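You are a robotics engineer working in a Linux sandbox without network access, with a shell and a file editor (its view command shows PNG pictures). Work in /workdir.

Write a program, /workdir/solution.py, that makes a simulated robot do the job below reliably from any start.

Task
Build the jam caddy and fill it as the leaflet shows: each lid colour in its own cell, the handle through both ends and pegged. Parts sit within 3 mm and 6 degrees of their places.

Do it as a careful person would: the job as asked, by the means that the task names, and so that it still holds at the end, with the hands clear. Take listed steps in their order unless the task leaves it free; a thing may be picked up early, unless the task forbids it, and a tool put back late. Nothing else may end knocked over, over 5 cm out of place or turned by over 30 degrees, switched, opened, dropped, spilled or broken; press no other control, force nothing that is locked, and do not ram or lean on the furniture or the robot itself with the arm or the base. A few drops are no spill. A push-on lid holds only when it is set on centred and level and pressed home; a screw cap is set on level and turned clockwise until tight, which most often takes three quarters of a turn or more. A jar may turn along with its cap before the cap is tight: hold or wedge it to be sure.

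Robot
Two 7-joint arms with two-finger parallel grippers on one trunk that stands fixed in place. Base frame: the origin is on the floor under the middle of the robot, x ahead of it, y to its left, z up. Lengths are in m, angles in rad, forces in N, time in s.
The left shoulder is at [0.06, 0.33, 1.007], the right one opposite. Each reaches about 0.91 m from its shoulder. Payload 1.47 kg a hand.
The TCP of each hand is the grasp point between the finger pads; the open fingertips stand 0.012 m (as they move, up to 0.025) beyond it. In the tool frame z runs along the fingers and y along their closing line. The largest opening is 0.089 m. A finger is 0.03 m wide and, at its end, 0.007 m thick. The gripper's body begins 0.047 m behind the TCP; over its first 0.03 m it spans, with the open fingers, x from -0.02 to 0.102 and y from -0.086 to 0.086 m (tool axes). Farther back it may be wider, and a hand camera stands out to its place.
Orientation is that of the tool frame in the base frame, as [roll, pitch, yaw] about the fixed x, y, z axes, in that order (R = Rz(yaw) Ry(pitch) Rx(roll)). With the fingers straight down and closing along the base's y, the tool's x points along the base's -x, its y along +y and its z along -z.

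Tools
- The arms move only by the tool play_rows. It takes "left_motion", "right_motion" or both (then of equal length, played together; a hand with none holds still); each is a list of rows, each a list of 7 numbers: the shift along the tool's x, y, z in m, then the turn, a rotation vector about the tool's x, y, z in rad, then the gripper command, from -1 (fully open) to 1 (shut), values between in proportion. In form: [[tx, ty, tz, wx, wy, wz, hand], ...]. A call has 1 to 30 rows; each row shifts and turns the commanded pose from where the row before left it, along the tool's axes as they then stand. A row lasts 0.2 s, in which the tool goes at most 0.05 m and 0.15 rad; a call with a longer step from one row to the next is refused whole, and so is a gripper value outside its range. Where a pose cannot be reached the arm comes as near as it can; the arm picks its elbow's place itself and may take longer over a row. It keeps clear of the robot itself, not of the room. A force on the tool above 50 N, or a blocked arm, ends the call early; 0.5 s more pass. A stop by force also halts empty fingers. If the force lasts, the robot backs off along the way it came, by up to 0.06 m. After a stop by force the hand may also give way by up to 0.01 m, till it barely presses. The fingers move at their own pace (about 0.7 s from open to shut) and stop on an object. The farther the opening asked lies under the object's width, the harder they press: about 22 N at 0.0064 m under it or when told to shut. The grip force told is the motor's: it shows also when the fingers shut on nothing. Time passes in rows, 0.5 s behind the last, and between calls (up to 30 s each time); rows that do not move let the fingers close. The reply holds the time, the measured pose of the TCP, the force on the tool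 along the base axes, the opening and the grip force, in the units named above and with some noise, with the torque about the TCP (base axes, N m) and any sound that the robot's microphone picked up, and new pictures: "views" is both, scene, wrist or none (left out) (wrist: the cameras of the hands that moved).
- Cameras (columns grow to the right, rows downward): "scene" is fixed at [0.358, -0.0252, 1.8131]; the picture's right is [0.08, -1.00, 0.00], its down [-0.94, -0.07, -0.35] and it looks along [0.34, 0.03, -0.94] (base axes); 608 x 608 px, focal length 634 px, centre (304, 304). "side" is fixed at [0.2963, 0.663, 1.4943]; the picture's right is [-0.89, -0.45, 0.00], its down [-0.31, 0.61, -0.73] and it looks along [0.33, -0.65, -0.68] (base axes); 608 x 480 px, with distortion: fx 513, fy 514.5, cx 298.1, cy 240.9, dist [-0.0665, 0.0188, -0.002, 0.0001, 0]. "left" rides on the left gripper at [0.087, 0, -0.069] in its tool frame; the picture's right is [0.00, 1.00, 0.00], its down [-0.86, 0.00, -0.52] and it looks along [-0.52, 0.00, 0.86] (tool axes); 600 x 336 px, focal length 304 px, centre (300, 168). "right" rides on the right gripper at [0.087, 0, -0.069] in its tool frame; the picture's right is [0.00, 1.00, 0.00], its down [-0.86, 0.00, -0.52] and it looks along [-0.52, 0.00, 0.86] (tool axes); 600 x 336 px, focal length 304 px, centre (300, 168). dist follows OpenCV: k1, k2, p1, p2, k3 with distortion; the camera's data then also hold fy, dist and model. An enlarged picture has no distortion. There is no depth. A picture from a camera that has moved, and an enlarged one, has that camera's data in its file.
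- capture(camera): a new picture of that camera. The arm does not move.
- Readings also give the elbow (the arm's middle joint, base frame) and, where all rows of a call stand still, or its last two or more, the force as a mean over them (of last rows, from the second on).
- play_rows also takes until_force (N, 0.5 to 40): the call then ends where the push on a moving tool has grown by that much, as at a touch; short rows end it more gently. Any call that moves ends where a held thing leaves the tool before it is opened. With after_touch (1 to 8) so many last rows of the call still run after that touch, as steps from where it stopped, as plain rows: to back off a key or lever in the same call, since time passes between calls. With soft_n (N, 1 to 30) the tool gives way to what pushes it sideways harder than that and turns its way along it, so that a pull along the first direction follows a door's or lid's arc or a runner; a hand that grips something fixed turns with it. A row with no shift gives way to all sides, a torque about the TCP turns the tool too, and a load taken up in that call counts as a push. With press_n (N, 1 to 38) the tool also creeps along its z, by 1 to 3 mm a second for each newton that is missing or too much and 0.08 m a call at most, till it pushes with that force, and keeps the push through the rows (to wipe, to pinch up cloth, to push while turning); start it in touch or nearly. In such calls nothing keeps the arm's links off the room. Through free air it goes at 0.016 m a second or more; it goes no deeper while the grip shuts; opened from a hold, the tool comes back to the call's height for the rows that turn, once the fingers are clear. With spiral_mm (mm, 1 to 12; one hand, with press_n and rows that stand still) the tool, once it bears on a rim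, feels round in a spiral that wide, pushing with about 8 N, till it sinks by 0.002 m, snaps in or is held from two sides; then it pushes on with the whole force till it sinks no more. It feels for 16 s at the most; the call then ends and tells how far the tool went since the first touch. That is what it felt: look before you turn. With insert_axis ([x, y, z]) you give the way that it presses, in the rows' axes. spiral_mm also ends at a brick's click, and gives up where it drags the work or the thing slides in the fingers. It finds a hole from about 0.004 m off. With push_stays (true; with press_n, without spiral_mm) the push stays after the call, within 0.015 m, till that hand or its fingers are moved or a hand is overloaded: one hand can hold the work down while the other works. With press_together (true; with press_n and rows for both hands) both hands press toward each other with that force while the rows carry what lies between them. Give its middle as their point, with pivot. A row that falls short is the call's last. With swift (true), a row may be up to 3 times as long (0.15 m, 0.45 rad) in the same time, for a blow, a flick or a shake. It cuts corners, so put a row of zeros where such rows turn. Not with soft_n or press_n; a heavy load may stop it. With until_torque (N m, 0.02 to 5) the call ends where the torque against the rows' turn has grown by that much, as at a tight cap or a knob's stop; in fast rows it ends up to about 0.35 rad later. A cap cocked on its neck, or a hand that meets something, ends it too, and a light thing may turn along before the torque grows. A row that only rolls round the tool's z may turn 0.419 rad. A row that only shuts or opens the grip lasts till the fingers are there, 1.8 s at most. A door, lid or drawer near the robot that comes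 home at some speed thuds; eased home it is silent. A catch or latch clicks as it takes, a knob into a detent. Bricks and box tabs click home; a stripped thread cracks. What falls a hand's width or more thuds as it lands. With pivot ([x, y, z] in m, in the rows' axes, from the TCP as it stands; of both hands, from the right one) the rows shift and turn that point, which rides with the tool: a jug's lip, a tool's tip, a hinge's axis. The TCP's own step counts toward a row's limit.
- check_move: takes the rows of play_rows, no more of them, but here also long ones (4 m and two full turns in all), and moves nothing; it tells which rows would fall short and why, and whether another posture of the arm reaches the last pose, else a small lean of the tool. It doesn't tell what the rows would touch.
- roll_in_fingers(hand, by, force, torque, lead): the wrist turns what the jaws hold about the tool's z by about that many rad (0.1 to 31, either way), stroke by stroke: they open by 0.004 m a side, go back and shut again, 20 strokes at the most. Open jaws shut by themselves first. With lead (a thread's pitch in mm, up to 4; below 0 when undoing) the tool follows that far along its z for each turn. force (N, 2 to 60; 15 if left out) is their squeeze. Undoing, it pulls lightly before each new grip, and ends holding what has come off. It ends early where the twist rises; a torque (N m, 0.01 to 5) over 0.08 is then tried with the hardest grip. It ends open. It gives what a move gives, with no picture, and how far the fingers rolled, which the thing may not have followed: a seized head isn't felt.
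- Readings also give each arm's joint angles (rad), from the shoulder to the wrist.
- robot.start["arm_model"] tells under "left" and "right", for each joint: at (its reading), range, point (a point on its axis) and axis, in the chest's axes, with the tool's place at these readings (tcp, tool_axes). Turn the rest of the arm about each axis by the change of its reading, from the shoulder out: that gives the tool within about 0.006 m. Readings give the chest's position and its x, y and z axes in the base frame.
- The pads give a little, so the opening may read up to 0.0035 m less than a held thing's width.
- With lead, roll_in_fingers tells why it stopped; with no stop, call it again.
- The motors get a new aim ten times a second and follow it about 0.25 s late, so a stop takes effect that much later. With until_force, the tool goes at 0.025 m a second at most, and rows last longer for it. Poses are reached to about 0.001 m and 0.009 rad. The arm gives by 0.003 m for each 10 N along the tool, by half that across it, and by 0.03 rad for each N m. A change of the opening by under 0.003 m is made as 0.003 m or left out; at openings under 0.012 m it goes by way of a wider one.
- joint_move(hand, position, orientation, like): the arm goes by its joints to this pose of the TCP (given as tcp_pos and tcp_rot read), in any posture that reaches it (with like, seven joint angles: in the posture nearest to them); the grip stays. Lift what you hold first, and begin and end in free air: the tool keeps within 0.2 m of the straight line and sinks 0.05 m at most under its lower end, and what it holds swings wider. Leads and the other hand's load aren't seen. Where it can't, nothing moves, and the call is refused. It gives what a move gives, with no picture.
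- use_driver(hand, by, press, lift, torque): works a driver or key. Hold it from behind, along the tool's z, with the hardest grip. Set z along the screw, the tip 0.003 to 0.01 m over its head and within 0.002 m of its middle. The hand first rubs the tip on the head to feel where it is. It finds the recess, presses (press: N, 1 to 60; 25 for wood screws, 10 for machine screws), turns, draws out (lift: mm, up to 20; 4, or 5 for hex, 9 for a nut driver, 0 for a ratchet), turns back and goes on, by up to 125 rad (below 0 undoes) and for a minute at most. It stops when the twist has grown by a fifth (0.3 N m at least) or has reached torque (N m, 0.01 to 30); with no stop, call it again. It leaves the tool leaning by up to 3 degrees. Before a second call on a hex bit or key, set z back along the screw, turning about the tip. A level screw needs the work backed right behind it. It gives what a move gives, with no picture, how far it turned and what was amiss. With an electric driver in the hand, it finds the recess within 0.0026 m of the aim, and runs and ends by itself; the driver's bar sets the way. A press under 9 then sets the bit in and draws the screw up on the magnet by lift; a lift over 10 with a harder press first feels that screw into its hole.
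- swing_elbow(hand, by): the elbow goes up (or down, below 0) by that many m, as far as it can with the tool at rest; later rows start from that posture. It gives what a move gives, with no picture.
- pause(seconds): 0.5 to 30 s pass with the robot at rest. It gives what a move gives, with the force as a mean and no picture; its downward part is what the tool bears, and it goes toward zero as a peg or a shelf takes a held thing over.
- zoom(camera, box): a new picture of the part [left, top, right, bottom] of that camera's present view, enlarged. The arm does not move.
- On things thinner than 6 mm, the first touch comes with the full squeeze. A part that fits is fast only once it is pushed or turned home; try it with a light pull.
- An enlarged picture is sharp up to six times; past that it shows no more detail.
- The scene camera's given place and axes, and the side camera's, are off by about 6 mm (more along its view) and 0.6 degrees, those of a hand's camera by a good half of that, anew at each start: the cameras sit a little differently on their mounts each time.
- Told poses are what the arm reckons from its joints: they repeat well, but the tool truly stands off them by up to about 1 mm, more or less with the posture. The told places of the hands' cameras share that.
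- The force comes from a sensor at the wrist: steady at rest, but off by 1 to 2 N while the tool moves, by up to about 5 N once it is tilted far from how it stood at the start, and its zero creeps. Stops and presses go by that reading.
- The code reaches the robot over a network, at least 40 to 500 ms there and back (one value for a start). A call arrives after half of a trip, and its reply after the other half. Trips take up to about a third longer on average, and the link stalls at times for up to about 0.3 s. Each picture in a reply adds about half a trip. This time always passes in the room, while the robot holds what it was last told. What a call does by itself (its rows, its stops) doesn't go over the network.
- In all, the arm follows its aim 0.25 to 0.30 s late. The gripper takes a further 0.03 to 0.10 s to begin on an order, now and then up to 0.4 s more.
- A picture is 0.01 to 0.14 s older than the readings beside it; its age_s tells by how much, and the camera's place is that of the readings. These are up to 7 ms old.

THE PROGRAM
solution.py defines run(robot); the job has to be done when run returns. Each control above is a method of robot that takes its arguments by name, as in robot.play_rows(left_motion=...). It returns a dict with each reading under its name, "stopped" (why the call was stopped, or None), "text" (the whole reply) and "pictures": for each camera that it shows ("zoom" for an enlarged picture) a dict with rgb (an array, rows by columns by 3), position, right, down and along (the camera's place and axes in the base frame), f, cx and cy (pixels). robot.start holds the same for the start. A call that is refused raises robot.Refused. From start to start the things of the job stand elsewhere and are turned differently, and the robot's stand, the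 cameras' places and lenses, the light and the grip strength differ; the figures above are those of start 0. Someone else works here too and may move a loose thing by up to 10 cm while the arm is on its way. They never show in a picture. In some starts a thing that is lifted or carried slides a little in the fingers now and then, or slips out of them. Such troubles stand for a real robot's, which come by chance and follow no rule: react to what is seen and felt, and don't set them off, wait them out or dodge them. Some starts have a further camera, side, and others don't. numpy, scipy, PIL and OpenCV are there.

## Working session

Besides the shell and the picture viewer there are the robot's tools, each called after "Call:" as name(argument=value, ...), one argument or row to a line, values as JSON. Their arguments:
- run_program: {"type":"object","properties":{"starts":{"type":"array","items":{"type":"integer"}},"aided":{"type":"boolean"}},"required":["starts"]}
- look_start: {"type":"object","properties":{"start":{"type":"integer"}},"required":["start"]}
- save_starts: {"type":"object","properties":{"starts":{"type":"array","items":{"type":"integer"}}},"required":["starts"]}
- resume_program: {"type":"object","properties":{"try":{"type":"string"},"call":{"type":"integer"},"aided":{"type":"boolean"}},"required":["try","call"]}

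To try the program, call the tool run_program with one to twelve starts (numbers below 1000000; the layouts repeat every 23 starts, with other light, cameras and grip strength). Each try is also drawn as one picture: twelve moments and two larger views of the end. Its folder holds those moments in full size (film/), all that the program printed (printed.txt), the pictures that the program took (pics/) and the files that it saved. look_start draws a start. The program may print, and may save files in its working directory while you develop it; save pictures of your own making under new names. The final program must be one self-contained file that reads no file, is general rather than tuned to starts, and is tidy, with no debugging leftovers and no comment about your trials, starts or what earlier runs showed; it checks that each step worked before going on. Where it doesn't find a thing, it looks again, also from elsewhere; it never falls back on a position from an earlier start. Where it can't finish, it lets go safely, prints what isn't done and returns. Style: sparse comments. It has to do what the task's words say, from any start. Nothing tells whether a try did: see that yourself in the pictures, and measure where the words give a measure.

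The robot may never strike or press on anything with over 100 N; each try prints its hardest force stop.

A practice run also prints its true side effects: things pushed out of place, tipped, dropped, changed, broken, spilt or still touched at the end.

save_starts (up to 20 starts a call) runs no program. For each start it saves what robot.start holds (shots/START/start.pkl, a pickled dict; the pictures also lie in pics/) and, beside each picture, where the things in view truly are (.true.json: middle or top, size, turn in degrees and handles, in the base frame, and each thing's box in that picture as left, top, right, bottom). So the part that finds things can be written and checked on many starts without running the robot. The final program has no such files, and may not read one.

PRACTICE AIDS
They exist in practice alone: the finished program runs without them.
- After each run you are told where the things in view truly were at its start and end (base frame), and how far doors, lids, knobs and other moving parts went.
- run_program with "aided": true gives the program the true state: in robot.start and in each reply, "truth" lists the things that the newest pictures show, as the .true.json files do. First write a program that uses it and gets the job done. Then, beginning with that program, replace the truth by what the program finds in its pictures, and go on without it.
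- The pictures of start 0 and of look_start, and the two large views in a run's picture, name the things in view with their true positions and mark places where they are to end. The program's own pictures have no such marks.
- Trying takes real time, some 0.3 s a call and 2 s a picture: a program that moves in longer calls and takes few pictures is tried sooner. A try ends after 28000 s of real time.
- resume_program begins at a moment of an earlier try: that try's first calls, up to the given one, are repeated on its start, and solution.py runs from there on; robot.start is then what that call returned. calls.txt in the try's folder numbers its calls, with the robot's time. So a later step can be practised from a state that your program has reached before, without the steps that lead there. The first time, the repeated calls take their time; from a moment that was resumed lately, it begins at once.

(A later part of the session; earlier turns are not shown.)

```bash
cd /workdir && cat src/5_job.py | sed -n 1,480p
```

```text
# ---------------------------------------------------------------- grasps

# Width between the pads, then the choices: fingertip height, offset along the thing, lean of the hand.
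GRASPS = {
    "slat": (6.8, (15,), (0,), (25, 20, 15, 30)),
    "long divider": (11.8, (15,), (0, -8), (20, 15, 25)),
    "short divider": (5.8, (15,), (31, 27, 35), (20, 15, 25)),
    "jar": (45.0, (43, 46, 48), (0,), (10, 0, 20)),
    "handle": (16.0, (-2, 2), (95,), (10, 0, 20)),
}
TOP, FLANK, BOTTOM = 0, 1, 2


def grasp(width, height, offset, lean):
    """The tool's pose in the axes of a thing that it pinches across x."""
    height += 15.5 * np.sin(np.radians(abs(lean)))
    return shift(0, offset, height) @ tool(90, lean) @ shift(z=-tip_reach(width))


def grasps(kind, side):
    """The width and the tool's pose, in the thing's axes, of each grasp from that side of it."""
    if side == TOP and kind == "peg":  # At the edge of the pads, so that they can pass beside an end of the frame.
        return [(14.0, shift(z=28 + lean / 8) @ tool(90, lean) @ shift(x=offset, z=-tip_reach(14)))
                for lean in (10, 20, 30) for offset in (-9.5, 11)]
    if side == TOP:
        width, *choices = GRASPS[kind]
        return [(width, grasp(width, *choice)) for choice in itertools.product(*choices)]
    if kind in ROUND:
        width, height, depth = (46.0, 19, 10) if kind == "jar" else (6.0, 1, 3)
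        return [(width, shift(z=height) @ tool(90, s * 90 + lean) @ shift(z=depth - tip_reach(width)))
                for lean in (0, 12, -12) for s in BOTH if side == FLANK]
    thick, length, high = np.ptp(SHAPES[kind].corners, axis=0)
    width, depth = (high, thick) if side == FLANK else (thick, high)
    return [(width, shift(z=high / 2) @ turn(y=s * 90 * side) @ grasp(width, max(1 - depth / 2, -8), offset, lean))
            for offset in (length / 2 - 17, 17 - length / 2, 0) for lean in (0, 10, 25) for s in BOTH]


def spins(kind):
    """The turns that leave a thing looking the same."""
    return [turn(z=a) for a in range(0, 360, 15 if kind in ROUND else 180)]


def cheapest(options):
    return min(options, key=lambda option: option[0], default=(np.inf,))


def cramped(room):
    return (max(0, 5 - room) / 1.6) ** 2


# ---------------------------------------------------------------- the job

# Heights over its goal: where a thing is aimed from, and where it meets a rim.
RIMS = {"slat": (42, 38), "long divider": (42, 38), "short divider": (38, 34), "jar": (44, 36), "peg": (34, 21)}
# How far short of its goal a thing stops: the handle for a new grip, a peg for a turn.
SHORT, PEG_TURN = {"handle": (0, -18, 0), "peg": (0, 0, 14)}, 75
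NUDGES = ((1, 0), (-1, 0), (0, 1), (0, -1), (1, 1), (-1, -1), (-1, 1), (1, -1), (2, 0), (-2, 0), (0, 2), (0, -2))
# The six ranges over which a thing may have slid: in the fingers, and in the caddy.
SLIDES = {kind: (0, span(21, 1.5), span(14, 2), 0 if kind == "jar" else span(14, 2), 0, 0) for kind in SHAPES}
PLAY = {"handle": (0, span(14, 1), 0, 0, 0, 0), "peg": (span(8, 2), span(8, 2), np.arange(0, 15, 1.5), 0, 0, 0)}
# The two directions in which the nudges go.
LEVEL, UPRIGHT, AHEAD = np.array([((-1, 0, 0), (0, 1, 0)), ((1, 0, 0), (0, 0, 1)), ((-1, 0, 0), (-0.5, 0, 0))])
TRAVEL_Z = BOARD_Z + PEAK + 25
WORKPLACE = (-180, 0, 0)
USELESS, IN_PLACE, ATTEMPTS = 9.0, 4.0, 8


class Job:
    def __init__(self, robot):
        self.rig = Rig(robot)
        self.hands = self.left, self.right = tuple(self.rig.hands.values())
        self.world, self.racks, self.parts, self.done = [], {}, [], []
        self.board = self.frame = None
        self.earlier = 3 * [None]

    def other(self, hand):
        return self.right if hand is self.left else self.left

    def nearest_hand(self, point):
        return self.left if point[1] > self.frame.pose[1, 3] else self.right

    def place(self, thing):
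        if thing.parent is None:
            return thing.pose
        if isinstance(thing.parent, str):
            return self.rig.hands[thing.parent].pose @ thing.pose
        return self.place(thing.parent) @ thing.pose

    def attach(self, thing, parent):
        pose = self.place(thing)
        thing.pose, thing.parent = inv(self.place(parent)) @ pose if parent else pose, parent

    def lose(self, thing):
        self.attach(thing, None)
        self.world.remove(thing)

    def misfit(self, thing):
        """How far a thing is from its goal, and the spin that brings its axes round to the goal's."""
        off = inv(self.place(thing.base) @ thing.goal) @ self.place(thing)
        spin = turn(z=-(heading(off) if thing.kind in ROUND else 180 * round(heading(off) / 180)))
        return apart(thing.shape, off @ spin, np.eye(4)), spin

    # ------------------------------------------------------------ planning

    def clearance(self, shape, T, thing=None):
        """The room round a shape at T. The board's height is well known, so it may come closer."""
        gaps = [gap(shape, T, o.shape, self.place(o)) + 3 * (o is self.board) for o in self.world if o is not thing]
        return min(gap(shape, T, SURROUNDINGS, self.board.pose), *gaps)

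    def strain(self, hand, T, opening, thing=None):
        """How awkward a pose of the hand is, by reach, wrist, slant, nearness to the wall and clearance."""
        spare, outward = hand.spare_reach(T), -apply(inv(self.board.pose) @ T, (0, 0, -WRIST_BACK))[1]
        cost = sum(max(0, excess) ** 2 for excess in (
            (45 - spare) / 14, (14 - spare) / 2, (abs(hand.wrist_turn(T)) - 95) / 24,
            (abs(heading(T) % 360 - 180) - 140) / 8, (30 - hand.wrist_bend(T)) / 5, (134 - tilt(T)) / 3.5,
            (outward - 400) / 18))
        if cost < USELESS + 6:
            cost += cramped(self.clearance(hand_at(opening), T, thing))
        return cost

    def way_down(self, T, opening, thing):
        """What the freer way down to T adds to its strain, and whether that way is the slanting one."""
        def room(distance, slant=False):
            return self.clearance(hand_at(opening), withdrawn(T, distance, slant), thing)

        rooms = {slant: min(room(distance, slant) for distance in range(15, 140, 15)) for slant in (False, True)}
        return min((max(0, cramped(least) - cramped(room(0))) + slant / 2, slant) for slant, least in rooms.items())

    def easiest(self, picks, play, limit, thing=None):
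        """The cheapest (cost, hand, width, tool) under the limit, counting strain and way down, and its slant."""
        best = (limit,)
        for cost, hand, width, T in sorted(picks, key=lambda pick: pick[0]):
            if cost < best[0]:
                cost += self.strain(hand, T, width + play, thing)
            if cost < best[0]:
                detour, slant = self.way_down(T, width + play, thing)
                best = cheapest([best, (cost + detour, hand, width, T, slant)])
        return best

    def post(self, hand, thing):
        """Where the hand's camera sees the other hand set the thing in."""
        if thing.kind == "peg":
            end = apply(self.frame.pose, (0, thing.goal[1, 3], PEAK))
            return camera_at(end + (-30, 240 * hand.sign, 150), end - 20 * UP, -85 * hand.sign)
        outward = 70 if thing.kind == "short divider" else np.clip(1.4 * thing.goal[1, 3] * hand.sign, 0, 140)
        middle, aside = self.frame.pose[:3, 3], hand.sign * outward
        return camera_at(middle + (-140, 210 * hand.sign + aside, 275), middle + (0, aside / 2, 60), -70 * hand.sign)

    def ending(self, hand, thing, width, H):
        """The strain of setting the thing in with this grasp, its goal spun to suit, and the tool there."""
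        options, post = [], self.post(self.other(hand), thing)
        for goal in (thing.goal @ spin for spin in spins(thing.kind)):
            T = self.place(thing.base) @ shift(*SHORT.get(thing.kind, (0, 0, 0))) @ goal @ H
            cost = self.strain(hand, T, width + 8, thing)
            if thing.kind == "handle" and (hand is self.left or (goal @ H)[1, 3] > -80):
                cost = np.inf
            if thing.kind == "peg" and cost < USELESS + 5:
                turned = self.frame.pose @ thing.base.goal @ goal @ turn(z=-PEG_TURN * hand.sign) @ H
                cost = max(cost, self.strain(hand, turned, width + 8, thing))
            if cost < USELESS:
                room = min(gap(hand_at(OPEN), raised(T, z), hand_at(OPEN), post) for z in (50, 110))
                cost += (max(0, 25 - room) / 8) ** 2
            options.append((cost, goal, T))
        return cheapest(options)

    def choose(self, thing):
        """Hand, width, tool, slant and thing in tool for the easiest pick, if possible one that suits the goal too."""
        hands = sorted(self.hands, key=lambda hand: -hand.sign * (thing.pose[1, 3] - self.frame.pose[1, 3]))
        rolls = (0,) if thing.kind in ROUND else (0, 5, -5)
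        for (side, direct), hand in itertools.product(((TOP, 1), (TOP, 0), (FLANK, 0), (BOTTOM, 0)), hands):
            options = []
            for rank, (width, H) in enumerate(grasps(thing.kind, side)):
                end, _, liked = self.ending(hand, thing, width, H) if direct else (0, None, tool(180))
                if end < USELESS:
                    tools = [(roll, thing.pose @ spin @ shift(z=6) @ turn(y=roll) @ shift(z=-6) @ H)
                             for spin in spins(thing.kind) for roll in rolls]
                    picks = [(abs(roll) / 4 + 1 - T[:3, 2] @ liked[:3, 2]
                              + abs(heading(T) % 360 - heading(liked) % 360) / 300, hand, width, T)
                             for roll, T in tools]
                    cost, *pick = self.easiest(picks, 16, USELESS - 1, thing)
                    if pick:
                        options.append((max(cost, end) + 0.3 * min(cost, end) + 0.05 * rank, *pick, inv(H)))
                    if cheapest(options)[0] < 0.6:
                        break
            cost, *best = cheapest(options)
            if cost < USELESS + 2:
                return best
        return None

    def choose_anyhow(self, thing):
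        """The same for any pinch from above, however askew or far off the thing lies."""
        x, y, _ = thing.pose[:3, 2 if thing.kind in ROUND else 1]
        axes = shift(*apply(thing.pose, thing.shape.middle)) @ turn(z=np.degrees(np.arctan2(-x, y)))
        options, skin = [], apply(inv(axes) @ thing.pose, thing.shape.skin)
        pitch, angle = (3, 15) if thing.kind == "peg" else (8, 90)
        places = [(spin, offset) for spin in range(0, 360, angle)
                  for offset in span(apply(turn(z=-spin), skin)[:, 1].max() + 4, pitch)]
        for (spin, offset), roll, lean in itertools.product(places, (0, 15, -15), (*span(40, 20), 54, -54)):
            centre = turn(z=spin) @ shift(y=offset)
            near = apply(inv(centre), skin)
            near = near[np.abs(near[:, 1]) < 15]
            for height in np.arange(near[:, 2].min() + 1, near[:, 2].mean(), 5) if len(near) else ():
                tip = centre @ shift(z=height + 15.5 * np.sin(np.radians(abs(lean))) + abs(roll) / 3)
                tip = tip @ turn(y=roll) @ tool(90, lean)
                P = apply(inv(tip), skin)
                within = P[(np.abs(P[:, 0]) < 13) & (P[:, 2] < -2.5), 1]
                touched = P[(np.abs(P[:, 0]) < 18) & (P[:, 2] < 2), 1]
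                if len(within) and np.ptp(touched) - 2 < np.ptp(within) < 65:
                    width, middle = np.ptp(within), (within.min() + within.max()) / 2
                    cost = (abs(offset) / 30 + (height - near[:, 2].min()) / 5 + min(2, (lean / 30) ** 2)
                            + abs(roll) / 8 + min(spin % 180, -spin % 180) / 45 + 2 * (np.ptp(touched) - width) ** 2)
                    options += [(cost + abs(aside) / 8, width, axes @ tip @ shift(0, middle + aside, -tip_reach(width)))
                                for aside in span(4, 4)]
        for choosiness in (1, 0.2):
            picks = [(choosiness * (cost + 3 * (hand is not self.nearest_hand(thing.home))), hand, width, T)
                     for cost, width, T in options for hand in self.hands]
            _, *pick = self.easiest(picks, 12, USELESS + 6)
            if pick:
                return *pick, inv(pick[2]) @ thing.pose
        raise Trouble(f"there is no way to take the {thing.name}")

    def meeting(self, giver, thing):
        """Where the held thing is to be for the other hand to take it, and that hand's width and grasp."""
        taker, S, options = self.other(giver), inv(thing.pose), []
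        middle = shift(self.frame.pose[0, 3], self.frame.pose[1, 3], TRAVEL_Z + 70)
        for side in (TOP, FLANK):
            for width, plain in grasps(thing.kind, side):
                end = min(self.ending(taker, thing, width, plain)[0], 20) if side == TOP else 40
                for H in (spin @ plain for spin in spins(thing.kind)):
                    up = -S[:3, 2] - H[:3, 2]
                    room = min(gap(hand_at(giver.opening + 12), S @ shift(z=-a), hand_at(width + 16), H @ shift(z=-b))
                               for a, b in ((0, 0), (0, 35), (35, 0))) if norm(up) > 1.1 else 0
                    if room > 3:
                        ahead = unit(np.cross(H[:3, 2] - S[:3, 2] + (S - H)[:3, 3] / 300, up)) * giver.sign
                        axes = np.eye(4)
                        axes[:3, :3] = ahead, np.cross(unit(up), ahead), unit(up)
                        for angle in span(45, 15):
                            M = middle @ turn(z=angle) @ axes @ shift(*-(S + H)[:3, 3] / 2)
                            cost = max(self.strain(h, M @ G, width, thing) for h, G in ((giver, S), (taker, H)))
                            if cost < USELESS:
                                options.append((cost + end + (angle / 25) ** 2 + 20 / room, M, width, H))
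        return cheapest(options)[1:]

    # ------------------------------------------------------------ moving

    def on_own_side(self, hand, T):
        return hand.sign * (T[1, 3] - self.frame.pose[1, 3]) > 100

    def above(self, hand, T):
        body = [hand_at(0).corners, hand_at(OPEN).corners]
        if hand.load:
            body.append(apply(hand.load.pose, hand.load.shape.corners))
        return hand.within_reach(raised(T, max(0.0, TRAVEL_Z - apply(T, np.vstack(body))[:, 2].min())))

    def roomy(self, hand, T):
        """Whether the hand can come down to T without feeling its way."""
        return tilt(T) > 148 and self.clearance(hand_at(hand.opening), T, hand.load) > 10

    def travel(self, hand, T):
        """Go to T over the top of everything."""
        hand.tuck()
        if apart(hand_at(0), hand.pose, T) < 25:
            hand.move(T)
        else:
            start, stride = self.above(hand, hand.aim), 30 if hand.load else 45
            across = [self.above(hand, S) for S in steps_between(start, self.above(hand, T), 0.9 * stride)]
            if self.roomy(hand, T) or across[-1][2, 3] < T[2, 3] + 5:
                hand.move(start, *across, T, stride=stride)
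            elif hand.move(start, *across, stride=stride):
                hand.move(T, guard=8)
            hand.tuck()
        if norm((hand.pose - T)[:3, 3]) > 1.5:
            hand.feel()
        if norm((hand.pose - T)[:3, 3]) > 15:
            raise Trouble(f"the {hand.side} hand does not get where it is sent")
        hand.aim = shift(*(hand.pose - hand.aim)[:3, 3]) @ hand.aim

    def park(self, hand):
        """Take the hand out of the way, and what it holds to a place over the board."""
        T = shift(400, 150 * hand.sign, 850) @ tool(180 - 90 * hand.sign)
        if hand.load:
            place = apply(self.board.pose, (-170, 230 * hand.sign, 0)) - hand.aim[:3, 3]
            self.travel(hand, self.above(hand, shift(*place) @ hand.aim))
        elif apart(hand_at(0), hand.pose, T) > 20:
            if hand.pose[0, 3] > 500 and abs(hand.joints[6]) < 2.3:
                self.travel(hand, self.above(hand, T))
            elif hand.pose[0, 3] > 500:
                hand.move(raised(hand.aim, max(0.0, 980 - hand.aim[2, 3])), guard=10)
                hand.repose(raised(T, 130))
            if not hand.repose(T):
                self.travel(hand, T)

    def watch(self, hand, thing):
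        T = self.post(hand, thing)
        if apart(hand_at(0), hand.pose, T) > 20:
            self.travel(hand, T)

    # ------------------------------------------------------------ seeing

    def thirds(self):
        """Overlapping pictures of the table, with both hands out of them."""
        for hand in self.hands:
            self.park(hand)
        return [self.rig.look("scene", apply(self.board.pose, box(-280, 80, y - 260, y + 260, 0, 40)))
                for y in span(260, 260)]

    def circle(self, hand, point, sides=4):
        """Pictures of a point from several sides."""
        views = []
        for yaw, lean, distance in ((90, 42, 270), (100, 0, 230), (180, 20, 200), (255, 10, 230))[:sides]:
            T = tool(yaw * hand.sign, lean)
            T = shift(*(point - apply(T @ HAND_CAMERA, (0, 0, distance)))) @ T
            T = self.above(hand, T)
            while gap(hand_at(OPEN), T, SURROUNDINGS, self.board.pose) < 25:
                T = shift(*(10 * unit(np.array([550, 0]) - T[:2, 3]))) @ T
            if hand.wrist_bend(T) > 12:
                self.travel(hand, T)
                views.append(self.rig.look(hand.side))
        return views

    def survey(self):
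        """Find the board and the frame with the scene camera."""
        for hand in self.hands[::-1]:
            self.park(hand)
        self.rig.mounts["scene"].pose = np.eye(4)
        self.board = Thing("board", find_board(self.rig.look("scene")))
        self.frame = Thing("frame", self.board.pose, "wood")
        self.world = [self.board, self.frame]
        search(self.thirds(), self.frame, self.world)

    def find_parts(self):
        things, views = [Thing(kind, self.frame.pose, colour) for kind, colour in PARTS], self.thirds()
        for thing in things:
            if search(views, thing, self.world):
                self.world.append(thing)
        for thing in things:
            if thing not in self.world:
                self.locate(thing)
        self.racks = {t: Thing("holder", t.pose, shape=HOLDERS[t.kind]) for t in things if t.kind in HOLDERS}
        self.world += self.racks.values()
        self.earlier = views
        return sorted(things, key=lambda thing: thing.pose[0, 3])

    def read_leaflet(self):
        leaflet = apply(self.board.pose, box(50, 250, -250, 200, 0, 150))
        plan = read_plan(self.rig.look("scene", leaflet), self.board.pose)
        for y in (-100, 0):
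            if not plan:
                eye, target = apply(self.board.pose, [(-110, y, 300), (110, y, 60)])
                self.travel(self.right, self.right.within_reach(camera_at(eye, target, 290)))
                plan = read_plan(self.rig.look("right"), self.board.pose)
        if not plan:
            raise Trouble("the leaflet cannot be read")
        return plan

    def calibrate(self, hand, sides):
        """Find how the hand's camera sits, from views of the frame."""
        views = self.circle(hand, self.frame.pose[:3, 3] + 60 * UP, sides)
        self.park(hand)
        if not (views and register(views, self.frame, self.world)):
            raise Trouble("the frame does not match its pictures")

    def calibrate_scene(self):
        """Find how the scene camera sits, and then the board once more."""
        frame, mount = self.frame, self.rig.mounts["scene"]
        view = self.rig.look("scene", apply(frame.pose, 1.3 * frame.shape.corners))
        error = shift(*(frame.pose - scan([view], frame, self.world, span(45, 1.5), span(45, 1.5), 0, 0, 0, 0))[:3, 3])
        mount.pose = inv(view.told) @ error @ view.pose
        if fit([view], [frame], self.world, {mount: SCENE_MOUNT}, COARSE)[frame][0] < 0.6:
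            raise Trouble("the frame does not match its picture")
        self.board.pose = find_board(self.rig.look("scene"))

    def check_frame(self):
        """Find the frame again, and bring it back if it has been moved and its ends are free."""
        frame = self.frame
        view = self.rig.look("scene", apply(frame.pose, box(-180, 180, -210, 210, 0, PEAK)))
        for reach, angle in ((12, 4), (110, 30)):
            start = scan([view], frame, self.world, span(reach, 2), span(reach, 2), 0, 0, 0, span(angle, 1.5))
            if settle([view], frame, self.world, [(frame.pose, FINE), (start, COARSE)], ON_BOARD)[0] > 0.55:
                if all(thing.kind != "handle" for thing in self.done):
                    self.draw_frame_near(20)
                return
        raise Trouble("the frame is not to be seen")

    def glance(self, hand, thing, *reaches):
        """Whether the hand's picture agrees with a loose thing being within one of these reaches of its place."""
        view = self.rig.look(hand.side)
        return hidden(view, thing, self.world) or any(sight(view, thing, self.world, reach) for reach in reaches)

    def behold(self, hand, thing):
        """Find a loose thing from over it, also if it has been moved."""
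        if not self.glance(hand, thing, 30, 130):
            if thing is not self.frame:
                self.lose(thing)
            raise Trouble(f"the {thing.name} is not to be seen")

    def views_round(self, point, sides=4):
        hand = self.nearest_hand(point)
        self.park(self.other(hand))
        views = self.circle(hand, point, sides)
        self.park(hand)
        return views

    def fell_home(self, thing):
        """Whether a thing that was lost just over its goal has dropped into it."""
        goal = self.place(thing.base) @ thing.goal
        if norm((goal - thing.pose)[:3, 3]) > 60:
            return False
        views = self.views_round(apply(goal, thing.shape.middle))
        share, tint = settle(views, thing, self.world, [(goal, FINE)], IN_CADDY)
        return share > 0.7 and tint > 0.4

    def lookouts(self, last):
        """Pictures to search, each with an earlier one if there is any: the scene camera's, then the hands'."""
        yield zip(self.thirds(), self.earlier)
        points = apply(self.board.pose, [(-110, y, 0) for y in (-330, -140, 140, 330)])
        for point in sorted(points, key=lambda point: norm(point - last)):
            yield [(view, None) for view in self.views_round(point, 2)]

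    def locate(self, thing):
        """Search for a thing that has fallen or was not seen, however it lies."""
        last, tried = thing.pose, []
        if thing.base and self.fell_home(thing):
            return self.world.append(thing)
        for pictures in self.lookouts(last[:3, 3]):
            found = [stray for view, before in pictures for stray in strays(view, thing, self.world, before)]
            for _, point, view, pixels in sorted(found, key=lambda stray: -stray[0])[:4]:
                if all(norm(point - other) > 30 for other in tried):
                    tried.append(point)
                    if recognise(self.views_round(point) + [view], thing, self.world, pixels):
                        return self.world.append(thing)
        thing.pose = last
        raise Trouble(f"the {thing.name} is not to be found")

    def recover(self, thing):
        """Find a lost thing, and any loose part that it has struck away."""
        views = self.thirds()
        for part in [part for part in self.parts if part in self.world and part.parent is None]:
            view = facing(views, part.pose)
            if not (hidden(view, part, self.world) or sight(view, part, self.world)):
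                self.world.remove(part)
        self.locate(thing)
        for part in self.parts:
            if part not in self.world:
                with suppress(Trouble):
                    self.locate(part)

    def inspect(self, hand, thing):
        """Measure the frame and a thing held over it or set in it, with three cameras."""
        points = np.vstack([apply(self.place(t), t.shape.corners) for t in (thing, self.frame)])
        views = [self.rig.look(hand.side, None if hand.load else points),
                 self.rig.look(self.other(hand).side, points), self.rig.look("scene", points)]
        free = {self.frame: (2, 2, 0.3, 0, 0, 1.5)}
        if thing.base is not self.frame:
            free[thing.base] = (0.5, 1, 0.5, 0.3, 1, 0.3) if thing.kind == "peg" else (0.5, 0.5, 0.1, 0, 0.5, 0.3)
        free[thing] = IN_CADDY if thing is not hand.load else HANGING if thing.kind == "jar" else IN_HAND
        nudges = dict(zip(views, (OWN_VIEW, FAR_VIEW, FAR_VIEW)))
        for t, spread in free.items():
            starts = [(scan(views, t, self.world, *PLAY[t.kind]), FINE)] if t.kind in PLAY else [(t.pose, COARSE)]
            if t is hand.load:
                starts = [(t.pose, COARSE), (scan(views, t, self.world, *SLIDES[t.kind]), FINE)]
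            settle(views, t, self.world, [(t.pose, FINE), *starts], spread)
            if t is self.frame:
                fit(views, [t], self.world, {t: spread} | nudges)
        tally = fit(views, list(free), self.world, free | nudges)
        if tally[self.frame][0] < 0.5:
            raise Trouble("the frame is not where it was")
        if tally[thing][0] < 0.45:
            raise Trouble(f"the {thing.name} is not where it should be")

    # ------------------------------------------------------------ taking

    def approach(self, hand, thing, width, T, play, slant=False, loosely=False):
        """Look at a loose thing from above and from near by, and pinch it. T is the tool for where it was last seen."""
        planned = thing.pose
        posts = [hand.within_reach(withdrawn(T, distance, slant)) for distance in range(75, 176, 20)]
        self.travel(hand, next((S for S in posts if self.clearance(hand_at(hand.opening), S) > 10), posts[-1]))
        self.behold(hand, thing)
        if thing.kind in ROUND:
            thing.pose = shift(*(thing.pose - planned)[:3, 3]) @ planned
```

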